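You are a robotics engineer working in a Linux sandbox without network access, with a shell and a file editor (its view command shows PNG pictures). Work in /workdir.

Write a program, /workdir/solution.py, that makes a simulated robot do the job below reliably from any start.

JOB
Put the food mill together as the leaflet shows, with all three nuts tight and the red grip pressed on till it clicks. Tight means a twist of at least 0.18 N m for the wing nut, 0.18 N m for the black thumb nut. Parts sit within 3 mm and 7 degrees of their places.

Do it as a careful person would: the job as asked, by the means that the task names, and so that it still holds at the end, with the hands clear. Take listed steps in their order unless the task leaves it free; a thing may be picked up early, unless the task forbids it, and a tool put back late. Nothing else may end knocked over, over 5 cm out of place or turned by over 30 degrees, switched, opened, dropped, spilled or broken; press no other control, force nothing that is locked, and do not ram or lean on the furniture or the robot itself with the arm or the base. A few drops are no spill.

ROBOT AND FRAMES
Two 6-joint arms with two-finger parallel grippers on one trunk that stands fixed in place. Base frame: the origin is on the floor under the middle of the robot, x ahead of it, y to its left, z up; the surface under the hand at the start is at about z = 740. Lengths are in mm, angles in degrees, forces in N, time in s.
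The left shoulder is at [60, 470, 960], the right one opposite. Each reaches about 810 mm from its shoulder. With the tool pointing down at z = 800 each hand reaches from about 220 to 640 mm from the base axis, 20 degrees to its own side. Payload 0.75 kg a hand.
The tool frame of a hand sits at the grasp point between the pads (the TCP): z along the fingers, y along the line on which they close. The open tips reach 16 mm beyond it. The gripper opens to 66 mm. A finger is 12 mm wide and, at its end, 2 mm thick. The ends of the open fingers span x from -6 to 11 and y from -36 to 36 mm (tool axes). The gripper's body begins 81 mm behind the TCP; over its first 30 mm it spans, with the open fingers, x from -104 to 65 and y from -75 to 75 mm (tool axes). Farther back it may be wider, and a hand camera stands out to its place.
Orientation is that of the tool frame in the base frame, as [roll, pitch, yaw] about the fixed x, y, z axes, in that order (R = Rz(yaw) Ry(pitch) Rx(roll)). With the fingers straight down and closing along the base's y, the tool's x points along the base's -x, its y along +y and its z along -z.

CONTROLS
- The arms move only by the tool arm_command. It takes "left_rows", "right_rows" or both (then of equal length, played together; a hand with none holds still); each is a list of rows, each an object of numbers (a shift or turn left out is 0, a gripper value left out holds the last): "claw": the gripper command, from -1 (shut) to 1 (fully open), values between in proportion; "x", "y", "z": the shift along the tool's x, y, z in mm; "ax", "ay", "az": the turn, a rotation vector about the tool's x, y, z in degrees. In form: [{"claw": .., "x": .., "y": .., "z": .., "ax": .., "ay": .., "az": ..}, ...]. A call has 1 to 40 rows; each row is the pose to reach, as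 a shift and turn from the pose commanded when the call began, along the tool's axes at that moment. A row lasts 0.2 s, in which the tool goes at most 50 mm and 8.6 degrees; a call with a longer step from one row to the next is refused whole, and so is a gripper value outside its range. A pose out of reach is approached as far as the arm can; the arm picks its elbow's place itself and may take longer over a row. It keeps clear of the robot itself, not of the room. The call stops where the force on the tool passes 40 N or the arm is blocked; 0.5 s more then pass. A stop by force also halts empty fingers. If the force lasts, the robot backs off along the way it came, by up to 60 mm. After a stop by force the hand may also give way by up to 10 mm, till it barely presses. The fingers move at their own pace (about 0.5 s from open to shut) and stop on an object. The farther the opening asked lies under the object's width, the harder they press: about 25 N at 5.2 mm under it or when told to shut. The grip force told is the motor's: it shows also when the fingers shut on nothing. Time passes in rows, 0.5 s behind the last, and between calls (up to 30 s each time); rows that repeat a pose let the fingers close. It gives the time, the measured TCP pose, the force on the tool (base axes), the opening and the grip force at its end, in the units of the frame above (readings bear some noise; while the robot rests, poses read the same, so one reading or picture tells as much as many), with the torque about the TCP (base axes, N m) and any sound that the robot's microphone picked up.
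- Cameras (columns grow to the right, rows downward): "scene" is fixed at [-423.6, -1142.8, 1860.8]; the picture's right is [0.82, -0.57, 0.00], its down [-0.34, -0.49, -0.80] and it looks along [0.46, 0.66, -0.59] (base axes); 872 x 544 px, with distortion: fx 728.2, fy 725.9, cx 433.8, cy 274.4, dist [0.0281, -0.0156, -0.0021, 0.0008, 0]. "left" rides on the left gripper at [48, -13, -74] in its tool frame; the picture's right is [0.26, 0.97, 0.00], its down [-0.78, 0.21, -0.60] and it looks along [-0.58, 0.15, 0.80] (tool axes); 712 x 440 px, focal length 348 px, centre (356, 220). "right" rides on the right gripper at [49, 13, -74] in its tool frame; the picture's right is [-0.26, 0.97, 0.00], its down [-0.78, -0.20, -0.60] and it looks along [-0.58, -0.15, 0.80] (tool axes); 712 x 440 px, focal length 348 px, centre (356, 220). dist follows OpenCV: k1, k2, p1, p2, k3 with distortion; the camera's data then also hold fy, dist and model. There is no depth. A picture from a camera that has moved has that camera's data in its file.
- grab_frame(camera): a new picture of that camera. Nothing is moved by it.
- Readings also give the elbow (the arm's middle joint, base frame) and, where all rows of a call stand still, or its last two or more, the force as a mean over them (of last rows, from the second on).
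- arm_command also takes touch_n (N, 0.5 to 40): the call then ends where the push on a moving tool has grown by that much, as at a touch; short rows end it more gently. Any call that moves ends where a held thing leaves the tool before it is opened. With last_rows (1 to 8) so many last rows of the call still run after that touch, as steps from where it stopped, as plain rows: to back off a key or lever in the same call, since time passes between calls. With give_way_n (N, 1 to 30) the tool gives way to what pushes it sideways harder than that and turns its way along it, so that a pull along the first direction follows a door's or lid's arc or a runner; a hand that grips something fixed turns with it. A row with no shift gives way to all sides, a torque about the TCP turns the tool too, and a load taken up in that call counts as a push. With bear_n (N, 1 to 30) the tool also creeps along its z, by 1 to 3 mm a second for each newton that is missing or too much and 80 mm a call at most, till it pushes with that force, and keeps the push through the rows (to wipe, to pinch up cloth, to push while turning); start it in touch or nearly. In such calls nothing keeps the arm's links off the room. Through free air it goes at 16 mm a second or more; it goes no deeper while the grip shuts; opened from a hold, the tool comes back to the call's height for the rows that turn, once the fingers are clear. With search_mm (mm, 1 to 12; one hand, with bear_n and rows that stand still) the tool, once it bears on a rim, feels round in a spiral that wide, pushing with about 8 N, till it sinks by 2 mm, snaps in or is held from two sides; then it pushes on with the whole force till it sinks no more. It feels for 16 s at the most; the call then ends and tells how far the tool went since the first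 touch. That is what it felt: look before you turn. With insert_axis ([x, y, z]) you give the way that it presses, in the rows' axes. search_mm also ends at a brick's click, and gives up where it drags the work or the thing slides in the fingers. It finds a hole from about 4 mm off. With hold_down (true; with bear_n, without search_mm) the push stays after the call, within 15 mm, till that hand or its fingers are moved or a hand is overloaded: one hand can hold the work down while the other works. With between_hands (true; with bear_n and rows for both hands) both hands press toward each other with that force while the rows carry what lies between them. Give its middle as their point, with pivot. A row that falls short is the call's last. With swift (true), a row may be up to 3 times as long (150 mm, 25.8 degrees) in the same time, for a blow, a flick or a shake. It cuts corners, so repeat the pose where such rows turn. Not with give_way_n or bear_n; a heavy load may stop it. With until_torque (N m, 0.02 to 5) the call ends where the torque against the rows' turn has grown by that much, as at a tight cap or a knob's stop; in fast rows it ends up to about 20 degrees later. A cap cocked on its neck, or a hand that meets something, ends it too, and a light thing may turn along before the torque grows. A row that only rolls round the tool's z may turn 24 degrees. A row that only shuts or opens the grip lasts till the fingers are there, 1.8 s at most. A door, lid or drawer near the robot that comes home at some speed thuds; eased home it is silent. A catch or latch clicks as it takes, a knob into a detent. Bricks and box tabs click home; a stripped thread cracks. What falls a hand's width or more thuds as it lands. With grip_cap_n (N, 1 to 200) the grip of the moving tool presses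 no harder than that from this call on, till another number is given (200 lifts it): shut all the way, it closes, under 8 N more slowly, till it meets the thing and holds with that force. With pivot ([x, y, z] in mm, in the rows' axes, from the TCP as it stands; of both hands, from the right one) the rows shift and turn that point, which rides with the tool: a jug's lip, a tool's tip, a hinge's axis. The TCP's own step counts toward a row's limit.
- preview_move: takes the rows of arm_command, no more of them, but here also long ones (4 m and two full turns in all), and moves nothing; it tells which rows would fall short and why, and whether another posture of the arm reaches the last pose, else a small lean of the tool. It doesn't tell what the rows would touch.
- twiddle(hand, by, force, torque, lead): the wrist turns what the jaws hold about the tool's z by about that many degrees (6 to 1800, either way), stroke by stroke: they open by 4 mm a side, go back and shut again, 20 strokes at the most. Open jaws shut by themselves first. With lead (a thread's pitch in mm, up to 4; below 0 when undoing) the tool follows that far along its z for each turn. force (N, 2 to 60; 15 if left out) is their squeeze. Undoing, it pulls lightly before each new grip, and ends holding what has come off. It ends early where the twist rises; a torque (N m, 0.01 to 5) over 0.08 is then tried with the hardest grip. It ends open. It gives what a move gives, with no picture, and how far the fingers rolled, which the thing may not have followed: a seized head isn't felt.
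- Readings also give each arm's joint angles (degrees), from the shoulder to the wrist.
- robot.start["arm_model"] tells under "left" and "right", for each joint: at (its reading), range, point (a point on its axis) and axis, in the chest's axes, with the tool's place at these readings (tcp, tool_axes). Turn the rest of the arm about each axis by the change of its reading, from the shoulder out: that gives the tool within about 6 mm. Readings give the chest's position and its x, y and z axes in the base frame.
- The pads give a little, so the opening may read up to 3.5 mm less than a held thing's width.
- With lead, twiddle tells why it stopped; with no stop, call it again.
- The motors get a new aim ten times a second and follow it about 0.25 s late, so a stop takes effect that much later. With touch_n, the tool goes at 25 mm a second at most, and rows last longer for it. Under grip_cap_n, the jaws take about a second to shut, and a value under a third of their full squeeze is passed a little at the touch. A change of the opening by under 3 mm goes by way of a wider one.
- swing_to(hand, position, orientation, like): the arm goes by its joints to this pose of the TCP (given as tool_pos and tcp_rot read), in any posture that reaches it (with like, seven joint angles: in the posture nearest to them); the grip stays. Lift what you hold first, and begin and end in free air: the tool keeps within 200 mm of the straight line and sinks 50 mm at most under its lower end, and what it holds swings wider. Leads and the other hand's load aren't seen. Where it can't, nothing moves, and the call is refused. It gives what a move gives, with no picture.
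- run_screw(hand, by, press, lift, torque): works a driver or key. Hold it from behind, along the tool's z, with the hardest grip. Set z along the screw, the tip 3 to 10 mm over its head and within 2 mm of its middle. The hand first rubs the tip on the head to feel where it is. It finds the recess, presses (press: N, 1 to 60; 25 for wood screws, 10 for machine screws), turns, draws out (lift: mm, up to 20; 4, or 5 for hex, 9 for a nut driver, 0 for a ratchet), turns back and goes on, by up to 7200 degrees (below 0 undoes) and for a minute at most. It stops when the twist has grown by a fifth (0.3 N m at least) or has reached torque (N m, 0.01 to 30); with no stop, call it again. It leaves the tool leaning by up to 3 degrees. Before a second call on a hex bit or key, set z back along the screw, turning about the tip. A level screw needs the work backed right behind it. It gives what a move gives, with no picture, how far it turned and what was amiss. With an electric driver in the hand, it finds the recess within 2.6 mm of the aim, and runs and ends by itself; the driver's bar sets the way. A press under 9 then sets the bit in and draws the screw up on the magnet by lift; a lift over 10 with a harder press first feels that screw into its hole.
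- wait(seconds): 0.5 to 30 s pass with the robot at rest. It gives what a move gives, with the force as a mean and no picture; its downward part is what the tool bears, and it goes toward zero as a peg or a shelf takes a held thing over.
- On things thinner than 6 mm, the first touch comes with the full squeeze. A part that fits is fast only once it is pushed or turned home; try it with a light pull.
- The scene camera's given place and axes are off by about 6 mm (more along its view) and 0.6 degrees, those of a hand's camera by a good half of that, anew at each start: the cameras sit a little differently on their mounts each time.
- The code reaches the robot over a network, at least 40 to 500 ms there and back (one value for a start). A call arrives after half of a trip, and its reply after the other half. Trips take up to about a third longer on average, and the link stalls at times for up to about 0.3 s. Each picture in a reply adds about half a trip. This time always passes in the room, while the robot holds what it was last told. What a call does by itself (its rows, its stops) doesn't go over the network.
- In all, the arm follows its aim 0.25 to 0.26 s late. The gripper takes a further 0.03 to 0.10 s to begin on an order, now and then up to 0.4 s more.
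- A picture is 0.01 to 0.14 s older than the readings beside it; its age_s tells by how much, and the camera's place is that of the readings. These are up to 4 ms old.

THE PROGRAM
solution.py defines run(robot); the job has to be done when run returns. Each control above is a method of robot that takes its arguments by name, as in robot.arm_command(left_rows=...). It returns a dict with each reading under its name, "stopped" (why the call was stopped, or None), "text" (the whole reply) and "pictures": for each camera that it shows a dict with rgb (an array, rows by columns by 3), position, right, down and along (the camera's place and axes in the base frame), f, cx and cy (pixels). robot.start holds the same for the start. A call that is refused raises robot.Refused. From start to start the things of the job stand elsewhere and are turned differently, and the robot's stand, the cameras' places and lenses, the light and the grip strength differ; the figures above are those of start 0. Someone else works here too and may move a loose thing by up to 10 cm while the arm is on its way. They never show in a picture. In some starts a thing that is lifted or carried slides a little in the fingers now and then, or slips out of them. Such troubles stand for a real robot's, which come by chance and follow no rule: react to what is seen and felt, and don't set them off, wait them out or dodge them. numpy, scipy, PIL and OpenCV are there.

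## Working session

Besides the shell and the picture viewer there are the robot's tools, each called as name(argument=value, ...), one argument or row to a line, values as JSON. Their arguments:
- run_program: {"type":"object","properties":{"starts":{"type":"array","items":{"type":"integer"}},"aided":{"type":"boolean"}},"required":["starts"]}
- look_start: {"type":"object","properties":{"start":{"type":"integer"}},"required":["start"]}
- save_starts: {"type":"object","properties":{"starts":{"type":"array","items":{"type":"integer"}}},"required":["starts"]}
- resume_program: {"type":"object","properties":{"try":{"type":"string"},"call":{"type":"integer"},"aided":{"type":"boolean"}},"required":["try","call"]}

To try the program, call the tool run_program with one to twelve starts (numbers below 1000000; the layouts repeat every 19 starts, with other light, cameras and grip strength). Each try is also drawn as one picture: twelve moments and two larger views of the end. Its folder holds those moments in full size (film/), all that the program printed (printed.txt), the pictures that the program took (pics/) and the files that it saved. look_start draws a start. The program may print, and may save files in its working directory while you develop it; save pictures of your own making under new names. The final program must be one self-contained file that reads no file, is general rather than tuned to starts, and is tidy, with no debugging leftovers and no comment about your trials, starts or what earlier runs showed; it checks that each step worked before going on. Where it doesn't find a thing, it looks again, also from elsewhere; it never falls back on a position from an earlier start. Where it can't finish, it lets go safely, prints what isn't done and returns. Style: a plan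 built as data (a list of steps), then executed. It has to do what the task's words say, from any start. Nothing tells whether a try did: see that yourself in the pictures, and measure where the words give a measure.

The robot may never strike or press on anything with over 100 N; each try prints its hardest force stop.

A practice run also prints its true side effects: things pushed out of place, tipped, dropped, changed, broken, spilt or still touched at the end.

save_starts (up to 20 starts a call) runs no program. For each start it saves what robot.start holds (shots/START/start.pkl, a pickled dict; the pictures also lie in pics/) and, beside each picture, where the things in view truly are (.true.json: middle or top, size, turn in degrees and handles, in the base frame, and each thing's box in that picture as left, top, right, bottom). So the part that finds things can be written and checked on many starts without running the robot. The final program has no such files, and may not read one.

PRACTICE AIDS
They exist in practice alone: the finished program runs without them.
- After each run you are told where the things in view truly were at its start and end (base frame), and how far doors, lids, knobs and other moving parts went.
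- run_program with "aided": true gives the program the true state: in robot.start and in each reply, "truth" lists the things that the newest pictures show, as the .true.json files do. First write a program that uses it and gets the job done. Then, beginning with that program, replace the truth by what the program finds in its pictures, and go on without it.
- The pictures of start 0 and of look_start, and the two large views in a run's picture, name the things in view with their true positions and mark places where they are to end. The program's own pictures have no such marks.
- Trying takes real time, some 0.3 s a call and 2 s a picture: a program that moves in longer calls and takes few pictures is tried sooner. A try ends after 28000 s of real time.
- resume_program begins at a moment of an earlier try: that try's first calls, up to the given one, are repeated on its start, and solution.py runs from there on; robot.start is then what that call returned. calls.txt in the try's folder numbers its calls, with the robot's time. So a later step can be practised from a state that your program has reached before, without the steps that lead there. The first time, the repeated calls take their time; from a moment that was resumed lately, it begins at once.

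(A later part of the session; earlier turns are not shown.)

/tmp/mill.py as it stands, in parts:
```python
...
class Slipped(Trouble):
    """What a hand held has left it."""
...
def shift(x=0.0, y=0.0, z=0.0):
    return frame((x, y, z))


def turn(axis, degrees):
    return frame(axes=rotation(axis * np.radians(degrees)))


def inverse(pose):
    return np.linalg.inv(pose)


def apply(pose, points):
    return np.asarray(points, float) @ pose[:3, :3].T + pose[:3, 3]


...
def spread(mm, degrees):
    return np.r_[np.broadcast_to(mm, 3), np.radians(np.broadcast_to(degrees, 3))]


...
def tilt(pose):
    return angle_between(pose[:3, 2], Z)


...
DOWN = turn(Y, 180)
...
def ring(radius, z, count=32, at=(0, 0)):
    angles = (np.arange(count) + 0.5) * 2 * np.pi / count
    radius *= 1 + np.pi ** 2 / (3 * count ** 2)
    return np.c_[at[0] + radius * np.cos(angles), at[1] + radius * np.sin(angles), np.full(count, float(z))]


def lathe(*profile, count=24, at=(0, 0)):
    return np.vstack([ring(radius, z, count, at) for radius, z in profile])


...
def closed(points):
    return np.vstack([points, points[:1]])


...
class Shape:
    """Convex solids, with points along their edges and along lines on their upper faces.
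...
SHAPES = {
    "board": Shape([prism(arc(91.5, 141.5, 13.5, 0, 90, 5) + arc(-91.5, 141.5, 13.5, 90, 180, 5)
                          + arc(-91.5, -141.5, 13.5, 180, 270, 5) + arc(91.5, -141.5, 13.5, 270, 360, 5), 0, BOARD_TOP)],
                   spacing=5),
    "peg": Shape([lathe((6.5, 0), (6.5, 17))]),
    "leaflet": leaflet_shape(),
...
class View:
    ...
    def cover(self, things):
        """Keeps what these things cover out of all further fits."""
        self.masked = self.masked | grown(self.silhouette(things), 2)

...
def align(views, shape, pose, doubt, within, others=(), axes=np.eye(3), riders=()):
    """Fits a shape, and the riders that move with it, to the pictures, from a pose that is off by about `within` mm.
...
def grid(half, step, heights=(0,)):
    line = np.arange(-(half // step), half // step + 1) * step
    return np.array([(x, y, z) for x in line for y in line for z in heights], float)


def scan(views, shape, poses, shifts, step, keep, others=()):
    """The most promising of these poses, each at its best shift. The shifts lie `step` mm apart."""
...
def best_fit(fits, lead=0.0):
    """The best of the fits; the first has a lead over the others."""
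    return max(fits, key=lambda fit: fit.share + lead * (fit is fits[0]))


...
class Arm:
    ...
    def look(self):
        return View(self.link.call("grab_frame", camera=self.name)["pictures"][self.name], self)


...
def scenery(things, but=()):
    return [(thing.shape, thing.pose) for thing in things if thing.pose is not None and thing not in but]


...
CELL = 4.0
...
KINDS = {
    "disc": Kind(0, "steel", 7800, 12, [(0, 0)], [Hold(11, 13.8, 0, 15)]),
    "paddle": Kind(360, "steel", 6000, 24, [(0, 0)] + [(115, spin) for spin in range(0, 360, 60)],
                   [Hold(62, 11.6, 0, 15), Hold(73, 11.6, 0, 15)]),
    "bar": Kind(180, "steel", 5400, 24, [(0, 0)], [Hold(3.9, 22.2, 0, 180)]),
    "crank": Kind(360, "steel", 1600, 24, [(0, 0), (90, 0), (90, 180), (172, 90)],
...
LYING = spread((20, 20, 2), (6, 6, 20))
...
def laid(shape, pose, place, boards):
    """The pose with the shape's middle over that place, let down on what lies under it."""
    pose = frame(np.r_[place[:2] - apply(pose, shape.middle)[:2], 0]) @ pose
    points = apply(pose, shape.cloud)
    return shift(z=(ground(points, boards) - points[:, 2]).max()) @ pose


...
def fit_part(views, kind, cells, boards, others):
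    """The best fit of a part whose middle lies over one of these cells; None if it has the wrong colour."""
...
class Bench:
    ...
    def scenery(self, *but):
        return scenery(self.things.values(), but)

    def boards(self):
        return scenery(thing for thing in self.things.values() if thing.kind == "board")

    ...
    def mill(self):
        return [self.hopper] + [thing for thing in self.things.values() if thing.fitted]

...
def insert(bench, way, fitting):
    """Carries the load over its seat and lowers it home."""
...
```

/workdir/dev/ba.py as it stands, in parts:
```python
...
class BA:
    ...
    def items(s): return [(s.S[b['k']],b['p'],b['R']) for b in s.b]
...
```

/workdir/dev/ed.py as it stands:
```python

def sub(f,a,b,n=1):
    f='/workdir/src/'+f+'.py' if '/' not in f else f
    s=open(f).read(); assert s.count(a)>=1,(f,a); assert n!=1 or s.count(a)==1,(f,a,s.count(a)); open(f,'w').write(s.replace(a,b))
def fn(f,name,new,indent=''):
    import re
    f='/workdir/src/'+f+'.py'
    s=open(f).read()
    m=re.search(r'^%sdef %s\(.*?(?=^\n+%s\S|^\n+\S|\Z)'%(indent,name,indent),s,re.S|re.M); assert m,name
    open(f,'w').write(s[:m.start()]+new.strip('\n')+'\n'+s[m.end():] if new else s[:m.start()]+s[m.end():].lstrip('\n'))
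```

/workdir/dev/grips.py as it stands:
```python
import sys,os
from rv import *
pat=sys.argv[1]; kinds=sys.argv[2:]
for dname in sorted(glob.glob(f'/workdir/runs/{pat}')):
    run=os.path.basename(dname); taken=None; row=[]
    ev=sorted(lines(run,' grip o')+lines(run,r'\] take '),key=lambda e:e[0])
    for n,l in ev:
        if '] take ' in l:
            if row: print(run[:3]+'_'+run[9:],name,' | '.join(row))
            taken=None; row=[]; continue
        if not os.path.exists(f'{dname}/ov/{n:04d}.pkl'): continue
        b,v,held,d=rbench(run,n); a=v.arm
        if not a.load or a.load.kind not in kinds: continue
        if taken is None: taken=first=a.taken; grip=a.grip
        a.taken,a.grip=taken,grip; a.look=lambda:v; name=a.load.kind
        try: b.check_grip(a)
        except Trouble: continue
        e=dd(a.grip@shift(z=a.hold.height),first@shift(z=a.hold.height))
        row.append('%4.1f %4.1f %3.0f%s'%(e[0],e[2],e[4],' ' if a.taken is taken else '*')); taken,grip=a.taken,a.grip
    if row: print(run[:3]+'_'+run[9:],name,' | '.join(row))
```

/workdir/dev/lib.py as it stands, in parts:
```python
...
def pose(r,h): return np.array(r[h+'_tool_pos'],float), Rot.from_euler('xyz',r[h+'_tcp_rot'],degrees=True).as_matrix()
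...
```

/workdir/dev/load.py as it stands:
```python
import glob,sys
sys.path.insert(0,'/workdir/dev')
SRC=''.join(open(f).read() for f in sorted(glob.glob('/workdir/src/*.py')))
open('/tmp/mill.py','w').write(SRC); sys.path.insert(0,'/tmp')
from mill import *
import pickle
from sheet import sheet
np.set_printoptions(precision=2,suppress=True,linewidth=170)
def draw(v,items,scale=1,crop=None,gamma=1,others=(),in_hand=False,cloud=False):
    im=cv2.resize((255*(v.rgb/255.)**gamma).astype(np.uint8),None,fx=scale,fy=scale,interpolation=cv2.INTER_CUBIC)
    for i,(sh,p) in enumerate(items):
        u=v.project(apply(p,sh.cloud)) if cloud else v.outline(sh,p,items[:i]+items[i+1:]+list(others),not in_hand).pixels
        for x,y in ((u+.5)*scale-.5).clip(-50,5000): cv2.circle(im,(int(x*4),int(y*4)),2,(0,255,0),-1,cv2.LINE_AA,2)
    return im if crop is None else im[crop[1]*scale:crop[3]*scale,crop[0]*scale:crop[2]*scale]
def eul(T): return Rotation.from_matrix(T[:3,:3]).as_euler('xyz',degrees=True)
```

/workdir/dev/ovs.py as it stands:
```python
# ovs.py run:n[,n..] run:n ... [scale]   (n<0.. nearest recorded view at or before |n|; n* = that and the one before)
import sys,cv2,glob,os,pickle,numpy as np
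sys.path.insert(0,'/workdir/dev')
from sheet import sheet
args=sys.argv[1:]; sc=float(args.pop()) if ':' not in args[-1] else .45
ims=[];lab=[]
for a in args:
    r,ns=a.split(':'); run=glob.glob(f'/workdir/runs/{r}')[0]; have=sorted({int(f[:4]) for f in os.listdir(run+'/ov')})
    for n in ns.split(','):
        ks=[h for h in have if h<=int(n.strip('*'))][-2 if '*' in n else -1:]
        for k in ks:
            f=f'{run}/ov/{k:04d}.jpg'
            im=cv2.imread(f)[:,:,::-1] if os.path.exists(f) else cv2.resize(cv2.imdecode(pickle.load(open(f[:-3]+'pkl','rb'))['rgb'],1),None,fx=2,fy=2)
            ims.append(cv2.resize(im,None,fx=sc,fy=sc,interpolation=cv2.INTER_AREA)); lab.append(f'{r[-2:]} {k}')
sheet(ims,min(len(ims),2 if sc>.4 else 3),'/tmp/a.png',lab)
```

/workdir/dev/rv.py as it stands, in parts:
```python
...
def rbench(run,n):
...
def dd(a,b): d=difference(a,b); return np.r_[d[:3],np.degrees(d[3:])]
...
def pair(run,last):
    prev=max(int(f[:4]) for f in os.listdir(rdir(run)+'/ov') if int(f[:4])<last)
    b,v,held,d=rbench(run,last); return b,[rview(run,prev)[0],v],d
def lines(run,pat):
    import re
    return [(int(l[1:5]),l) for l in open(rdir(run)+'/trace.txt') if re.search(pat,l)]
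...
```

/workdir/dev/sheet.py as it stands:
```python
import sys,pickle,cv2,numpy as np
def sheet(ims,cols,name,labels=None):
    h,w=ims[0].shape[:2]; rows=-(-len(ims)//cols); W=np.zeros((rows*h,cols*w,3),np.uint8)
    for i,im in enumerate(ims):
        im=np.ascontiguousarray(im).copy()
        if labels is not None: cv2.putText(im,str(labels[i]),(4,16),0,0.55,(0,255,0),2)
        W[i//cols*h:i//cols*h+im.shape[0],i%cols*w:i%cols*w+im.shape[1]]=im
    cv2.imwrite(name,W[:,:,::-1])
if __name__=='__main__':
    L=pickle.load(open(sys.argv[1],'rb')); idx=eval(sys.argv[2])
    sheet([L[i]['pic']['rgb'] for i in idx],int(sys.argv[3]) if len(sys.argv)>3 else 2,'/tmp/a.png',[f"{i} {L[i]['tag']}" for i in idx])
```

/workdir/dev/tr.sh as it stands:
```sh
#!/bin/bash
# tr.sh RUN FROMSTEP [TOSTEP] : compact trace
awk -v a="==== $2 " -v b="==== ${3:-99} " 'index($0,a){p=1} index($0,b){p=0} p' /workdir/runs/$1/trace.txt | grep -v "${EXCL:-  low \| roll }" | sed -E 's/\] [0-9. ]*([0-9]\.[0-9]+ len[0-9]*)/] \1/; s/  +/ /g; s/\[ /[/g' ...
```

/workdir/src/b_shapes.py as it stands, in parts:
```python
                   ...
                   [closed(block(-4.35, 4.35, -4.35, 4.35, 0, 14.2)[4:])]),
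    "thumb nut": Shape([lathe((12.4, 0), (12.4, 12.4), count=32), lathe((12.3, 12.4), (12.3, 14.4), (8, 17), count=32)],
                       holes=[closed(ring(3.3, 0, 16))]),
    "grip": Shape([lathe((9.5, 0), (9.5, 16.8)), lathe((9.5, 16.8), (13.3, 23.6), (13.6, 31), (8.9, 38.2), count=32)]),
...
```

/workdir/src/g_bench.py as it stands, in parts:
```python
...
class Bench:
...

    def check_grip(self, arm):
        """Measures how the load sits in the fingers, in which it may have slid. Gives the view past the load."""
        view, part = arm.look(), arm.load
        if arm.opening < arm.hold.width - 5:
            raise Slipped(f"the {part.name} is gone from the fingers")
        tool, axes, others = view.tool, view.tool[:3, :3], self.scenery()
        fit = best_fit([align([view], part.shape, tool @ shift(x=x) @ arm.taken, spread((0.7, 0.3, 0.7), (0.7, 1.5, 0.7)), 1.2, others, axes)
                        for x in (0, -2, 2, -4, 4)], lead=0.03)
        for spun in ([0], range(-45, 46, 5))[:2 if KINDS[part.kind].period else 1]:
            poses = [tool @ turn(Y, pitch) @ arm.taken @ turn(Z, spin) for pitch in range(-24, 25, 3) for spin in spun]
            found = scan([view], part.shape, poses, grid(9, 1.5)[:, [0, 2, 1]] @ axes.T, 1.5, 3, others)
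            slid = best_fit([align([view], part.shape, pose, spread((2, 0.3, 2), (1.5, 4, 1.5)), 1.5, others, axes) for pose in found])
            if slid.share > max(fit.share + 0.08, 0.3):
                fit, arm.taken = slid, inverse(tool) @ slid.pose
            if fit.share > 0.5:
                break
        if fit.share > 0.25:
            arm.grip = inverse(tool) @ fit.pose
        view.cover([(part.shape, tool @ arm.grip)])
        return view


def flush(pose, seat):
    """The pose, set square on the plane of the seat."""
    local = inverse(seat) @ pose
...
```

View /tmp/a.png

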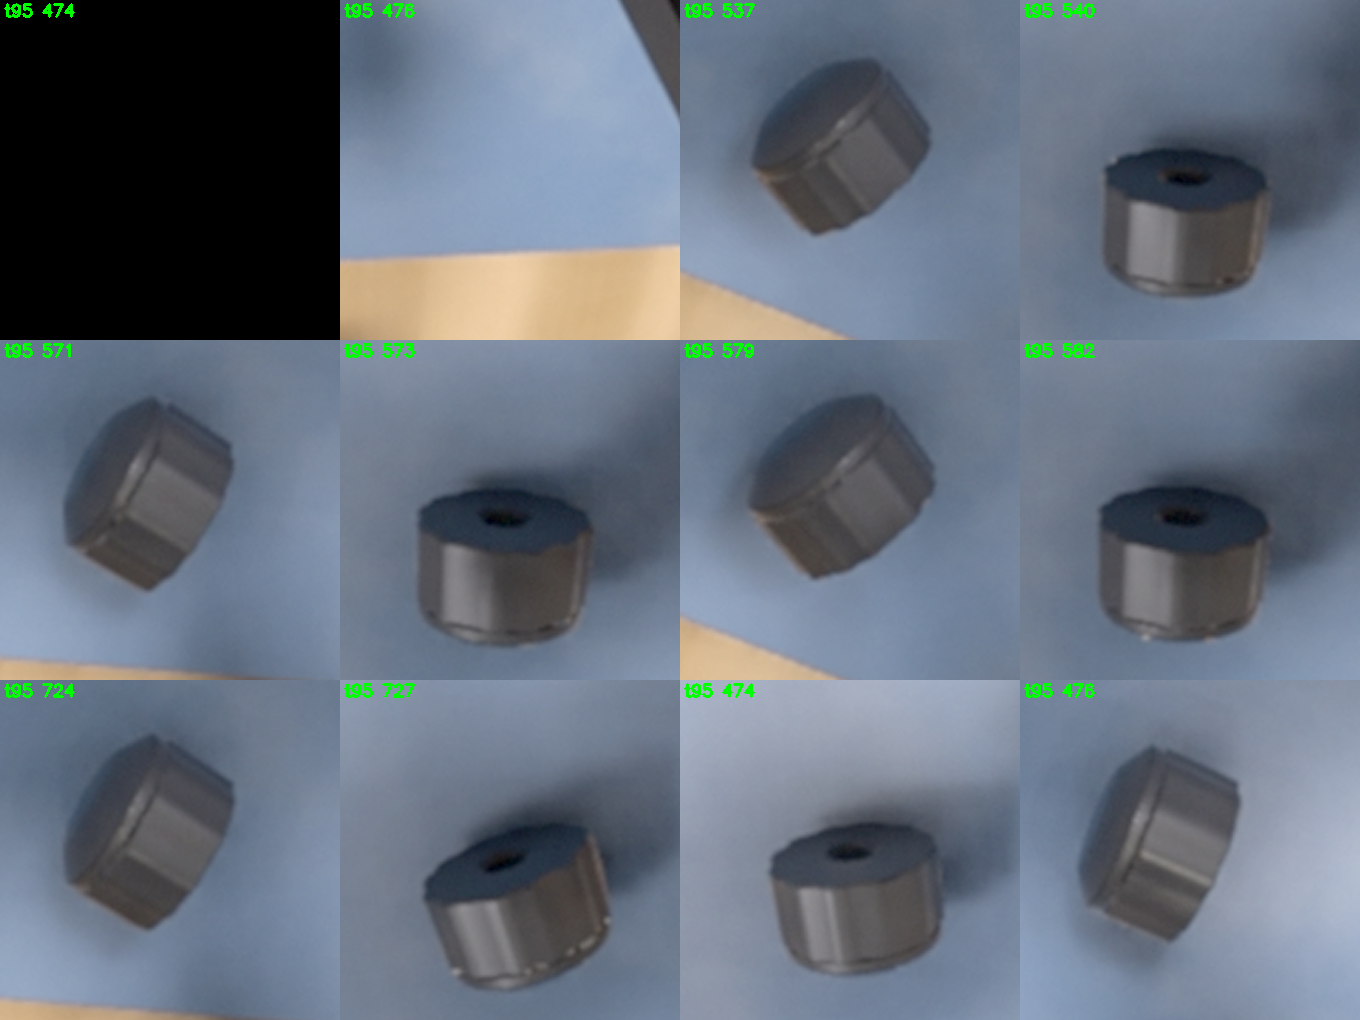

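```bash
cd /workdir/dev; cat > thumb3.py <<'E'
import sys,os
from rv import *
import mill
H=[closed(ring(3.3,0,16))]
M={'old':Shape([lathe((12.5, 0), (12.4, 14.4), (7, 16.9), count=32)], holes=H),
 'two':SHAPES['thumb nut'],
 'line':Shape([lathe((12.5, 0), (12.3, 14.4), (8, 17), count=32)],[closed(ring(12.35,12.4))], holes=H),
 'line+c':Shape([lathe((12.5, 0), (12.3, 14.4), (8, 16.7),(3,17.3), count=32)],[closed(ring(12.35,12.4)),closed(ring(8,16.7))], holes=H),
 'dome':Shape([lathe((12.6, 0),(12.6,12.4), (12.2, 14.4), (8, 16.7),(3,17.3), count=32)], holes=H)}
cases=[]
for dname in sorted(glob.glob('/workdir/runs/03[123]_*')):
    run=os.path.basename(dname)
    cases+=[(run,n) for n,l in lines(run,'locate thumb nut')]
cases+=[('033_start95',n) for n in (540,573,582)]
for run,n in cases[int(sys.argv[1])::2]:
    b,views,d=pair(run,n); p=b.things['thumb nut']; T=[t for t in d['truth'] if 'thumb' in t['name']]
    if p.pose is None or not T: continue
    others=b.scenery(p); row=[]; mid=p.middle
    for k,sh in M.items():
        SHAPES['thumb nut']=sh
        f=fit_part(views,'thumb nut',(mid+grid(8,CELL))[:,:2],b.boards(),others)
        if f is None: row.append('   None        '); continue
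        m=apply(f.pose,sh.middle)
        fl=f.pose@shift(z=17)@DOWN
        g=max(align(views,sh,laid(sh,fl,m,b.boards()),LYING,2,others).share,align(views,sh,fl,LYING,2,others).share)
        row.append('%3.0f %.2f %5.2f '%(tilt(f.pose),f.share,f.share-g))
    print(run[1:3]+'_'+run[9:].ljust(3),'%4d'%n,'%3d'%T[0]['tilt'],'|'.join(row))
E
export OMP_NUM_THREADS=1 OPENBLAS_NUM_THREADS=1; (python thumb3.py 0 >/tmp/g1.txt & sleep 2; python thumb3.py 1 > /tmp/g2.txt; wait); sort /tmp/g1.txt /tmp/g2.txt
```

```text
31_59   462   0   1 0.46  0.06 |  2 0.44 -0.04 |  1 0.43  0.03 |  1 0.37 -0.04 |  1 0.48  0.07 
31_61   520  27  22 0.57  0.05 | 29 0.59  0.12 | 29 0.57  0.10 | 29 0.48  0.00 | 22 0.63  0.19 
31_62   443   0   2 0.52  0.05 |  2 0.50  0.01 |  1 0.51  0.04 |177 0.46  0.04 |  0 0.54  0.09 
31_63   425   0   1 0.57  0.08 |178 0.57  0.02 |  1 0.56  0.01 |177 0.51  0.04 |  1 0.64  0.09 
31_64   443  32  33 0.54  0.13 | 35 0.46  0.14 | 34 0.53  0.12 | 34 0.47  0.06 | 34 0.52  0.12 
31_74   489   0   3 0.69  0.09 |  3 0.59 -0.03 |  2 0.65  0.07 |  2 0.55 -0.04 |  1 0.70  0.11 
31_75   472   0   1 0.57  0.08 |  1 0.52 -0.01 |  4 0.54  0.03 |178 0.51  0.04 |  1 0.58  0.08 
32_63   459   0   5 0.49  0.04 |  6 0.50  0.01 |  1 0.48  0.00 |177 0.43  0.05 |  1 0.55  0.07 
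32_77   560   0   4 0.50  0.04 |  3 0.46 -0.05 |  3 0.48  0.02 |175 0.45  0.05 |  2 0.53  0.08 
32_84   489   0   1 0.64  0.09 |  0 0.69  0.14 |  1 0.67  0.13 |  1 0.56  0.01 |  1 0.65  0.10 
32_86   446   0   4 0.54  0.07 |179 0.51  0.02 |  2 0.50  0.07 |  3 0.37 -0.11 |  2 0.50  0.06 
32_87   472   0   1 0.71  0.12 |  1 0.65  0.01 |  1 0.69  0.08 |  1 0.58 -0.02 |  1 0.78  0.17 
32_88   532   0   2 0.66  0.13 |  1 0.60 -0.02 |  1 0.62  0.08 |  1 0.52 -0.02 |  3 0.66  0.10 
32_90   451   0   4 0.63  0.09 |177 0.62  0.05 |  2 0.59  0.11 |  4 0.48 -0.10 |  2 0.68  0.16 
32_91    84   0   1 0.54  0.04 |  5 0.53  0.08 |  6 0.54  0.07 |  1 0.42 -0.06 |  1 0.56  0.07 
32_91   492   0   1 0.65  0.07 |178 0.65  0.04 |  1 0.62  0.01 |178 0.59  0.06 |  1 0.72  0.11 
32_92   439   0   2 0.61  0.08 |  1 0.58 -0.01 |  0 0.63  0.05 |  1 0.51 -0.01 |  0 0.68  0.14 
33_100  555   0   1 0.54  0.06 |177 0.53  0.03 |  0 0.50  0.01 |177 0.49  0.06 |  1 0.58  0.12 
33_100  598  90  95 0.44  0.09 | 95 0.42  0.18 | 93 0.42  0.09 | 97 0.35 -0.01 | 95 0.42  0.09 
33_102  489  26  24 0.55  0.16 | 24 0.54  0.12 | 24 0.55  0.15 | 25 0.46  0.09 | 23 0.55  0.16 
33_108  448   0   2 0.49  0.05 |  2 0.51  0.06 |  2 0.51  0.08 |  2 0.42 -0.00 |  2 0.52  0.08 
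33_79   558   0   1 0.58  0.07 |  2 0.53 -0.02 |  1 0.56  0.04 |  1 0.50 -0.06 |  1 0.64  0.10 
33_85   456   0   2 0.57  0.08 |178 0.55  0.01 |  2 0.51 -0.00 |178 0.51  0.04 |  1 0.58  0.07 
33_85   480   0   3 0.65  0.08 |  2 0.64  0.01 |  2 0.63  0.05 |  2 0.52 -0.06 |  1 0.68  0.11 
33_85   555   0   1 0.55  0.07 |  3 0.54 -0.01 |  3 0.52  0.02 |177 0.51  0.02 |  3 0.62  0.10 
33_86   466   0   4 0.48  0.08 |  3 0.41 -0.08 |  3 0.44  0.04 |  1 0.37 -0.10 |  1 0.46  0.07 
33_89   476   0   3 0.63  0.08 |  1 0.65  0.09 |  1 0.65  0.09 |  1 0.54 -0.02 |  2 0.65  0.11 
33_93   439   0   5 0.60  0.06 |  3 0.66  0.02 |  2 0.60  0.04 |177 0.56  0.05 |  2 0.68  0.13 
33_94   498   0   3 0.66  0.09 |  2 0.63  0.08 |  2 0.64  0.08 |178 0.55  0.02 |  1 0.69  0.12 
33_95   433   0   2 0.55  0.07 |177 0.52  0.05 |  1 0.52  0.03 |178 0.49  0.06 |  0 0.56  0.08 
33_95   456   0   1 0.48  0.04 |178 0.52  0.01 |  2 0.46 -0.01 |177 0.45  0.03 |  2 0.49  0.08 
33_95   476  90  94 0.50  0.13 | 91 0.42  0.19 | 95 0.47  0.11 | 95 0.46  0.15 | 94 0.48  0.11 
33_95   511   0   2 0.52  0.06 |179 0.52  0.02 |  2 0.45 -0.03 |176 0.47  0.04 |  0 0.54  0.07 
33_95   540  90  93 0.36  0.02 | 93 0.39  0.08 | 93 0.42  0.07 | 92 0.41  0.04 | 92 0.40  0.03 
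33_95   573  90  95 0.48  0.11 | 93 0.41  0.05 | 94 0.43  0.05 | 93 0.43  0.06 | 94 0.45  0.07 
33_95   582  90  94 0.44  0.04 | 92 0.42  0.09 | 92 0.44  0.05 | 92 0.43  0.04 | 94 0.46  0.10 
33_95   727  90  94 0.43  0.10 | 95 0.47  0.23 | 94 0.42  0.04 | 94 0.41  0.04 | 89 0.41  0.06 
33_99   514  32  30 0.66  0.15 | 40 0.61  0.15 | 31 0.63  0.10 | 31 0.50 -0.03 | 29 0.67  0.15 
```

```bash
cd /workdir; python - <<'E'
import sys; sys.path.insert(0,'dev')
from ed import *
sub('b_shapes','''    "thumb nut": Shape([lathe((12.4, 0), (12.4, 12.4), count=32), lathe((12.3, 12.4), (12.3, 14.4), (8, 17), count=32)],
                       holes=[closed(ring(3.3, 0, 16))]),''','''    "thumb nut": Shape([lathe((12.6, 0), (12.6, 12.4), (12.2, 14.4), (8, 16.7), (3, 17.3), count=32)],
                       holes=[closed(ring(3.3, 0, 16))]),''')
fn('g_bench','check_grip','''
    def check_grip(self, arm):
        """Measures how the load sits in the fingers, in which it may have slid. Gives the view past the load."""
        view, part = arm.look(), arm.load
        if arm.opening < arm.hold.width - 5:
            raise Slipped(f"the {part.name} is gone from the fingers")
        tool, axes, others, held = view.tool, view.tool[:3, :3], self.scenery(), arm.taken @ shift(z=arm.hold.height)
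        firm, loose = spread((0.7, 0.3, 0.7), (0.7, 1.5, 0.7)), spread((2, 0.3, 2), (1.5, 4, 1.5))
        fit = best_fit([align([view], part.shape, tool @ shift(x=x) @ arm.taken, firm, 1.2, others, axes)
                        for x in (0, -2, 2, -4, 4)], lead=0.03)
        slides = [([0], [0], firm), (range(-24, 25, 3), [0], loose), (range(-24, 25, 3), range(-45, 46, 5), loose)]
        for pitches, yaws, doubt in slides:
            if len(yaws) > 1 and (fit.share > 0.5 or not KINDS[part.kind].period):
                break
            poses = [tool @ turn(Y, pitch) @ arm.taken @ turn(Z, yaw) for pitch, yaw in product(pitches, yaws)]
            found = scan([view], part.shape, poses, grid(9, 1.5)[:, [0, 2, 1]] @ axes.T, 1.5, 3, others)
            slid = best_fit([align([view], part.shape, pose, doubt, 1.5, others, axes) for pose in found])
            if slid.share > max(fit.share + 0.08, 0.3):
                fit, arm.taken = slid, inverse(tool) @ slid.pose
        if fit.share > 0.25:
            arm.grip = inverse(tool) @ fit.pose
        view.cover([(part.shape, tool @ arm.grip)])
        return view
''','    ')
sub('g_bench',', self.scenery(), arm.taken @ shift(z=arm.hold.height)',', self.scenery()')
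sub('g_bench','tool, axes, others, held =','tool, axes, others =')
E
cd dev; export OMP_NUM_THREADS=1 OPENBLAS_NUM_THREADS=1; python grips.py '03[123]_*' 'thumb nut'; python grips.py '032_start77' sleeve crank 'wing nut'
```

```text
031_59 thumb nut -2.1  0.5  -1  | -2.2  0.6  -0  | -2.1  0.5  -0 
031_61 thumb nut -4.1  1.0  13* | -4.2  1.0  14  | -4.2  1.0  14 
031_62 thumb nut -0.9  0.5  -1  | -0.7  0.5  -0  | -0.9  0.9  -0 
031_63 thumb nut -1.8  0.9   0  | -1.8  0.8   0  | -1.8  0.8   0 
031_64 thumb nut -3.9  0.7   1  | -4.6  2.1   0* | -4.9  2.4   0 
031_74 thumb nut -1.6  0.6  -0  | -1.6  0.7  -0* | -1.7  0.8  -1 
031_75 thumb nut -0.6 -0.7  -1  | -0.6 -0.7  -1  | -0.5 -0.8  -1 
032_63 thumb nut -1.3  0.2  -1  | -1.5  1.0  -0  | -1.4  0.9  -0 
032_77 thumb nut -1.3 -0.0  -1  | -1.3 -0.0  -0  | -1.3  0.1  -0 
032_84 thumb nut -0.1 -1.8  -1* | -0.1 -1.9  -1  | -0.1 -2.0  -1 
032_86 thumb nut -2.0 -0.4  -1  | -2.0 -0.2  -1  | -2.0 -0.3  -1 
032_87 thumb nut -0.4 -0.5  -1  | -0.4 -0.6  -1  | -0.4 -0.6  -1 
032_88 thumb nut  0.8 -0.2  -0  |  0.8 -0.3  -0  |  0.7 -0.2  -0 
032_90 thumb nut -0.2 -0.4  -1  | -0.4 -0.2  -1  | -0.3 -0.4  -1 
032_91 thumb nut  0.2 -0.6  -1  | -0.2 -0.1   1 
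032_91 thumb nut -1.5  0.4  -1  | -1.1 -0.0  -1  | -1.0 -0.1  -1 
032_92 thumb nut -0.1  0.7  -7* | -0.2  0.8  -6  | -0.1  0.8  -7 
033_100 thumb nut -3.5  0.2  -3  | -1.9 -1.9  -2*
033_100 thumb nut  0.2 -0.4   1  |  1.2 -0.9   9* |  1.1 -0.7   9 
033_102 thumb nut -1.3  0.4  -1  | -0.9 -0.0  -1  | -1.3  0.5  -2 
033_108 thumb nut -1.4  1.3  -3* | -1.5  1.1  -1  | -1.5  1.1  -1 
033_79 thumb nut -0.6 -0.4  -0  |  0.1  0.3  -2  |  0.1  0.2  -2 
033_85 thumb nut -1.9  0.6   0  | -1.9  0.6   0 
033_85 thumb nut -1.8  0.7   0  | -1.9  1.2   1  | -1.7  1.0   1* | -2.0  1.6   1 
033_85 thumb nut -1.4  0.7  -1  | -1.6  1.3  -1* | -1.6  1.3  -1 
033_86 thumb nut -1.8  0.0  -1  | -1.8  0.2  -1  | -1.8  0.1  -1 
033_89 thumb nut -0.9  0.8  -1  | -0.6  0.5  -1  | -0.5  0.4  -1 
033_93 thumb nut -1.4  0.1  -0  | -1.4 -0.0  -0  | -1.4 -0.1  -0 
033_94 thumb nut  0.1  1.0  -1  |  0.1  1.3  -0  |  0.1  1.3  -0 
033_95 thumb nut -1.8  0.6   2  | -1.6  0.7   2 
033_95 thumb nut -3.3  4.4  -1* | -3.7  3.9  -2 
033_95 thumb nut  0.1 -0.5  -0  |  0.1 -0.5   0  |  0.4 -1.2   1 
033_95 thumb nut  0.2  5.4  17* | -0.2  4.0  -1*
033_95 thumb nut  0.1 -0.2  -0  |  0.0  0.2  -0  |  0.2 -0.2   1 
033_99 thumb nut -1.9 -0.3   1  | -2.0 -0.3   2  | -1.9 -0.3   2 
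032_77 sleeve  0.6 -2.6  -0* |  0.7 -2.9   1  |  0.7 -3.0   1 
032_77 wing nut -0.9 -0.3  -1  | -0.8 -0.1  -0  | -0.7 -0.2   0 
032_77 wing nut -1.1  5.2  22* | -1.3  5.3  22  | -1.3  5.4  21 
032_77 wing nut -0.3 -0.0  -0  | -0.4 -0.2  -1  | -0.3 -0.4  -1 
032_77 crank -0.8  0.4  -9* | -1.0  0.1  -9  | -1.0  0.4  -9 
```

```bash
cd /workdir/dev; cat > grips2.py <<'E'
import sys,os
from rv import *
import mill
log=[]; bf=mill.best_fit
def spy(f,**k):
    r=bf(f,**k); log.append(r); return r
mill.best_fit=spy
runs=sorted(glob.glob(f'/workdir/runs/{sys.argv[1]}'))[int(sys.argv[2])::2]
for dname in runs:
    run=os.path.basename(dname); taken=None
    for n,l in sorted(lines(run,' grip o')+lines(run,r'\] take '),key=lambda e:e[0]):
        if '] take ' in l: taken=None; t0=l.split('tilt')[1].split()[0]; continue
        if not os.path.exists(f'{dname}/ov/{n:04d}.pkl'): continue
        b,v,held,d=rbench(run,n); a=v.arm
        if not a.load: continue
        if taken is None: taken=a.taken; grip=a.grip
        a.taken,a.grip=taken,grip; a.look=lambda:v; log.clear()
        try: b.check_grip(a)
        except Trouble: continue
        e=dd(a.grip@shift(z=a.hold.height),taken@shift(z=a.hold.height))
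        if abs(e[3:]).max()>4: print(run[1:3]+'_'+run[9:],n,a.load.kind,t0,e.round(1),' '.join('%.2f/%d'%(f.share,f.length) for f in log),flush=True)
        taken,grip=a.taken,a.grip
E
export OMP_NUM_THREADS=1 OPENBLAS_NUM_THREADS=1; (timeout 570 python grips2.py '03[123]_*' 0 >/tmp/g1.txt & sleep 2; timeout 565 python grips2.py '03[123]_*' 1 > /tmp/g2.txt; wait); sort /tmp/g1.txt /tmp/g2.txt
```

```text
31_61 532 thumb nut 12->21 [-4.1 -0.2  1.  -1.  13.3  0.6] 0.37/279 0.44/275 0.80/259
31_64 264 wing nut 6->7 [ -0.4   0.1   0.7  -1.3   0.2 -11.2] 0.29/515 0.27/487 0.31/464 0.55/494
31_71 240 wing nut 35->84 [ -0.4  -0.    2.5 -19.9  -1.8  -2.6] 0.25/364 0.33/364 0.37/364 0.67/283
31_71 320 wing nut 49->49 [ -0.9   0.2   1.9 -16.2  -0.3 -12.8] 0.25/350 0.25/360 0.34/382 0.68/250
32_63 265 wing nut 35->35 [-0.6  0.   1.3 -6.6 -1.2  9.7] 0.23/469 0.22/443 0.32/450 0.65/494
32_77 401 wing nut 10->42 [-1.1  0.1  5.2  3.  21.9 -6.7] 0.18/574 0.19/515 0.39/524 0.64/537
32_77 525 crank 21->21 [-0.8 -0.2  0.4  2.  -9.3  1.5] 0.64/879 0.67/798 0.85/732
32_79 76 wing nut 21->21 [-0.8 -0.1  0.8 -2.7 -0.1 -7.4] 0.28/489 0.34/480 0.40/489 0.71/430
32_92 451 thumb nut 7->7 [-0.1  0.2  0.7  0.3 -7.1  0. ] 0.64/319 0.64/319 0.72/316
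33_100 301 wing nut 1->0 [ -3.2   0.    0.3  -0.7   0.8 -14.5] 0.29/475 0.25/456 0.34/360 0.51/392
33_100 446 wing nut 41->42 [ -1.    0.1   1.4 -10.   -2.5 -10.9] 0.27/343 0.33/346 0.32/339 0.48/276
33_100 528 crank 21->21 [-4.4  0.1  0.9 -1.4 -4.4 -4.2] 0.30/542 0.40/546 0.46/527 0.55/481
33_100 615 thumb nut 55->42 [ 1.2  0.1 -0.9 -0.3  9.4 -0.2] 0.54/377 0.55/367 0.70/392
33_89 353 wing nut 42->41 [-0.4 -0.   1.9 -8.4  1.7 -8.6] 0.35/405 0.42/414 0.43/416 0.70/373
33_95 524 thumb nut 40->50 [ 0.2 -0.2  5.4  0.6 17.3  0.4] 0.41/362 0.49/360 0.62/324
33_95 529 thumb nut 40->50 [ -0.4  -0.1  -1.5  -0.2 -18.4  -0.3] 0.44/312 0.42/312 0.54/362
33_97 237 wing nut 41->42 [-0.6  0.   0.4 -7.6 -0.9 -7.8] 0.35/300 0.36/305 0.39/336 0.58/278
```

```bash
cd /workdir/dev; EXCL=" roll " W=170 ./tr.sh 033_start97 8 | head -32; EXCL=" roll " W=170 ./tr.sh 033_start108 11 | head -60
```

```text
[300 555s] ==== 8 screw on the second wing nut (cpu 62)
[309 574s] locate second wing nut [429.7 -96.6 751.2] t119 [-0.6 -1.6 0.1 6.2 -0.2 0.1] 0.51 len722 | true-off [-0.3 1.2 3.1] tilt 122 z [736.0, 757.0]
[309 574s] take second wing nut right cost 14.3 hold 10 tilt 14->12 open 47/47 to [457.2 -150. 759.1] t121
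[321 598s] settle [-1.7 1.3 0.4]
[324 601s] grip o30.8 [-0.4 -0.1 -0.1 0.3 -0.7 -0.1] 0.59 len492
[328 607s] grip o30.8 [-0.2 -0. 0.2 -0.3 0.4 0.2] 0.58 len493
[329 609s] let go second wing nut [457.6 -149.3 758.8] t121
[336 619s] locate second wing nut [461.3 -152. 758.1] t94 [3.7 -2.7 -0.6 18.7 25.5 -1.7] 0.23 len812 | true-off [-1.1 1.3 1.7] tilt 90 z [744.0, 767.0]
[336 619s] take second wing nut right cost 6.4 hold 10 tilt 18->91 open 39/47 to [352.6 -49.6 867.4] t0
[345 631s] settle [-0.6 1.1 0.6]
[348 634s] grip o31.1 [-1.5 0.1 0.7 -0.1 -0.4 0.2] 0.64 len508
[352 642s] grip o31.1 [-1. 0.1 -0.3 -0. 0.7 -0.2] 0.62 len505
[352 642s] track True [0.4 -1.8 -2.5 0. 0.1 -0.4] 0.24 len1442
[355 644s] grip o31.1 [-0. 0. 0. -0. 0.2 0.2] 0.54 len500
[355 644s] track True [0.1 -0.5 0.2 -0.1 0.1 0.1] 0.40 len2077
[362 651s] settle [-0.7 -0. 0.3]
[363 652s] low [-1.2 0.3 1.1 0.1 0. 0.3] z 127.4 F [-7.7 -4.6 6.2]
[364 653s] low [-1.1 0.4 2.5 0.1 -0.1 0.1] z 125.2 F [-6.1 -4.6 5.7]
[364 653s] lower -> -0.0 F [-6.1 -4.6 5.7]
[364 653s] let go second wing nut [351.9 -51.3 865.2] t0
[372 667s] mill True [-0.9 1. 1.3 -0.2 -0.1 0.3] 0.71 len4174
[372 667s] on mill paddle [-0.2 -0.7 0. -0. 0. 1.5] 0.62 len933
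[372 667s] inspect second wing nut False 0.17 0.26 0.27 0.25 len631 
[372 667s] TROUBLE Trouble('the second wing nut does not sit in its place') <put_on:2081 <screw_on:2181 <carry_out:2219
[376 674s] mill True [0.2 -0. -0.3 0.2 0. -0. ] 0.69 len3970
[376 674s] on mill paddle [-0. -0.1 -0. -0. -0. 0.2] 0.65 len913
[376 674s] inspect second wing nut False 0.18 0.26 0.25 0.26 len632 
[376 674s] SEARCH second wing nut
[380 681s] found [('crank', ([385.0, -290.0], 5)), ('grip', ([314.0, -306.0], 1)), ('thumb nut', ([375.0, -205.0], 2)), ('second wing nut', None)]
[405 722s] mill True [-0.2 0.3 0.2 -0. 0. 0.1] 0.63 len5313
[405 722s] found [('crank', ([385.0, -290.0], 2)), ('grip', ([314.0, -306.0], 2)), ('thumb nut', ([374.0, -205.0], 4)), ('second wing nut', None)]
[433 768s] mill True [0.2 -0.2 0.2 -0.1 -0. 0.1] 0.65 len8509
[547 1197s] ==== 11 press the grip on (cpu 101)
[553 1214s] locate grip [273. -129.4 740.8] t0 [-0.4 -1.5 0.5 -0.5 0.1 0.8] 0.56 len844 | true-off [3. 1.8 0.9] tilt 0 z [740.0, 778.0]
[553 1214s] take grip right cost 0.4 hold 27 tilt 14->14 open 43/43 to [418.1 -15.5 873.4] t1
[557 1223s] settle [-0.6 -0.7 -0. ]
[560 1227s] grip o26.7 [0.1 0.3 -0.1 -0.1 0.9 0.1] 0.57 len553
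[563 1232s] grip o26.7 [-0.1 0. 0.3 -0.1 0.3 0. ] 0.66 len552
[563 1232s] track True [-1.5 -1.7 0.5 0. 0.4 -0.7] 0.33 len1068
[563 1232s] on mill crank [0.2 0.7 0. -0. -0. 0.6] 0.33 len830
[566 1235s] grip o26.7 [-0. -0. 0.1 0. -0.1 -0. ] 0.65 len555
[566 1235s] track True [0.4 -0.1 -0. -0.1 0. -0.3] 0.30 len867
[566 1235s] on mill crank [0.2 -0.4 0. -0. 0. 0.3] 0.39 len748
[567 1237s] settle [-0.2 0.5 0.9]
[568 1239s] low [1.1 0.5 2.6 0.3 -0.2 0.1] z 147.3 F [1.8 1.8 6.3]
[569 1240s] low [4.2 3.1 10.6 1.1 -1.3 0.1] z 146.3 F [0.1 -0.3 11.4]
[570 1242s] low [2.2 1.5 4. 0.7 -0.6 0.1] z 146.3 F [-5.4 -8.6 1.3]
[571 1244s] low [0.4 1.5 4.1 0.5 -0.3 0.1] z 146.4 F [8.5 10.9 0.3]
[572 1246s] low [-0.7 1.3 3.9 0.5 -0.3 -0. ] z 146.2 F [-9. -11.3 2.5]
[573 1247s] low [2.4 0.5 3.7 0.5 -0.3 -0.1] z 146.0 F [4.5 5. 8.2]
[574 1248s] low [1.6 3.8 3.8 0.8 -0.7 0.1] z 146.1 F [-0.1 0.5 7.9]
[575 1250s] low [0.8 0.4 4.1 0.3 -0.4 0.2] z 146.4 F [-9.4 -12.5 1.1]
[576 1252s] low [1.9 1.4 4.1 0.4 -0.4 0.1] z 146.4 F [11.5 14.4 1.9]
[577 1254s] low [-1.5 2.5 4.1 0.5 -0.1 0.2] z 146.4 F [-10. -11. 0.2]
[578 1255s] low [1.7 -1. 4. -0. -0.4 -0. ] z 146.3 F [-2.6 -4.3 4.7]
[579 1257s] low [-0. 1.9 4. 0.3 -0.4 0. ] z 146.3 F [10.3 15. 2. ]
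[580 1259s] low [-0.6 0.4 4.1 0.4 -0.1 0.3] z 146.3 F [-10.1 -12.2 1.6]
[581 1261s] low [3.3 -0.1 4. 0.5 -0.7 -0.1] z 146.3 F [11.4 14.5 1.6]
[582 1262s] low [-0.5 -0.3 -0.6 0. -0.1 -0. ] z 147.2 F [-9.8 -11.7 -2.1]
[583 1264s] low [1.7 0.7 3.9 0.6 -0.4 -0.1] z 146.2 F [-1.3 -2.1 6.3]
[584 1266s] low [0.6 0.1 -0. 0.2 -0.3 -0. ] z 147.8 F [12.1 13.7 -1.7]
[585 1268s] low [1.8 0.9 4.3 0.5 -0.5 -0.1] z 146.6 F [2. 2.8 7.9]
[586 1269s] low [-1.1 -0.3 -0.9 0.1 0. 0.1] z 146.9 F [-11.2 -12.5 -0.6]
[587 1270s] low [0.8 0.4 4.2 0.2 -0.5 0.1] z 146.4 F [-7. -9.1 2.4]
[588 1272s] low [0.3 0.7 1. 0.1 -0.1 0.2] z 148.8 F [7.4 9.5 -3.2]
[589 1274s] low [1.7 1.7 3.9 0.6 -0.6 0.1] z 146.2 F [3. 3.8 8.4]
[590 1277s] low [0.4 1. 0.7 0.3 -0. 0.1] z 148.4 F [5.1 7.6 -5.1]
[591 1279s] low [2.9 1.1 3.7 0.6 -0.8 0. ] z 146.0 F [2.4 0.5 7.4]
[592 1280s] low [-0.7 -0.5 -0.2 0.1 0. 0.1] z 147.6 F [-9.6 -12.7 -2.6]
[593 1281s] low [1.2 0.4 4.4 0.2 -0.4 0.1] z 146.7 F [1.3 1.3 6.8]
[594 1284s] low [0.2 1.6 -0.3 0.2 -0.2 0. ] z 147.5 F [11.8 15.5 -1.1]
[595 1285s] low [-1.1 1.7 0.6 0.4 0.1 0. ] z 142.8 F [1.1 1.9 4.2]
[596 1287s] low [-0.3 0.8 1. 0.4 0. -0.1] z 134.9 F [1.2 2.8 3.8]
[597 1288s] low [-0.4 0.5 1.5 0.2 0.1 -0.2] z 132.7 F [-1.1 -0.9 4.3]
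[597 1288s] lower -> -1.0 F [-1.1 -0.9 4.3]
[598 1289s] press [416.6 -17.4 871.5] t0.3 o26.7 F [2.5 2.1 4. ] [-0.2 0.2 0. ]
[599 1290s] press [417. -17.4 871.2] t0.4 o26.7 F [2.7 3.8 4.6] [-0.2 0.3 -0. ]
[600 1290s] press [417.3 -17.2 871. ] t0.5 o26.7 F [3. 2.4 7.6] [-0.2 0.2 -0. ]
[601 1291s] press [417.6 -16.9 870.9] t0.6 o26.7 F [-0.9 -0.9 7. ] [-0.2 0.2 -0. ]
[602 1292s] press [417.9 -16.7 870.8] t0.7 o26.7 F [-1.4 -1.2 7.2] [-0.2 0.2 0. ]
[603 1293s] press [418.6 -15.9 870.7] t0.9 o26.7 F [1.9 3.4 8.6] [-0.2 0.2 -0. ]
[607 1298s] press [418. -15.9 871.2] t0.8 o0.2 F [-3.1 -5.4 -1.4] [0. -0.1 0. ]
[608 1300s] press [418. -16.1 871.4] t0.8 o0.2 F [-0.8 -0.7 0.4] [-0.2 0.1 -0. ]
[609 1300s] press [418.3 -15.6 871.5] t0.9 o0.2 F [-1.4 -0.6 1.5] [-0.3 0.1 0. ]
[610 1301s] press [419.3 -15. 871.4] t1.2 o0.2 F [1.7 3.5 2.2] [-0.3 0.1 -0. ]
[611 1302s] press [419.2 -15. 870.3] t1.2 o0.2 F [3.4 5.7 3.5] [-0.2 0.1 0. ]
[612 1303s] press [419.2 -15. 869.8] t1.3 o0.2 F [3.1 2.7 1.3] [-0.2 0.1 0. ]
[613 1304s] press [419.5 -14.8 869.9] t1.4 o0.2 F [1.1 1. 2.7] [-0.2 0.1 0. ]
[614 1305s] press [419.8 -14.4 869.3] t1.5 o0.2 F [3.8 3.5 3.7] [-0.2 0.2 0. ]
[615 1306s] press [419.8 -14.2 868.6] t1.7 o0.2 F [2.1 3.6 3.5] [-0.2 0.1 0. ]
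[619 1311s] press [419.6 -14.4 868.8] t1.6 o0.0 F [3. 3.7 -0.5] [-0.1 0.1 0. ]
[620 1312s] press [420.1 -14. 869. ] t1.8 o0.0 F [4.2 5.8 2.4] [-0.2 0.2 -0. ]
```

```bash
cd /workdir/dev; python crop.py '033_start108:563,566:hand' '033_start108:546*:crank' '033_start97:352,355:hand' '033_start97:372*:351/-50/872' 90; cp /tmp/a.png /tmp/b.png; python ovs.py 033_start108:563,566 033_start97:355,372 .5;  EXCL=" roll " W=170 ./tr.sh 033_start108 10 11 | tail -12
```

```text
[469 979s] lower -> -0.4 F [0.8 2.2 6.7]
[469 979s] let go thumb nut [384.4 37.9 883.9] t1
[478 997s] mill True [1. 1.6 -0.3 -0.3 0.3 -0.1] 0.63 len3963
[478 997s] on mill crank [-0.9 0.1 -0. -0. 0. 0. ] 0.32 len1133
[478 997s] inspect thumb nut [1. -0.5 0.4 -2.8 1. 150.7] 0.74 len755 | true-off [2.7 3.7 0.9] tilt 0 z [884.0, 901.0]
[482 1011s] settle [-0.5 0. -0.2]
[485 1016s] track True [-0.7 0.6 0.1 -0. 0.1 0.1] 0.49 len1776
[485 1016s] on mill thumb nut [0.2 0.1 -0. 0. 0. 0.1] 0.66 len575
[492 1025s] settle [-0.3 0.1 -0.6]
[547 1197s] mill True [1.1 2.2 -0.3 0.2 -0.7 -0.4] 0.72 len4081
[547 1197s] on mill crank [-1.2 0.5 -0. -0.6 -0. 52.6] 0.60 len867
[547 1197s] inspect thumb nut [-0.6 0.1 -4.7 1.2 2.9 97.9] 0.75 len764 | true-off [1.9 4.5 0.6] tilt 1 z [878.0, 895.0]
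```

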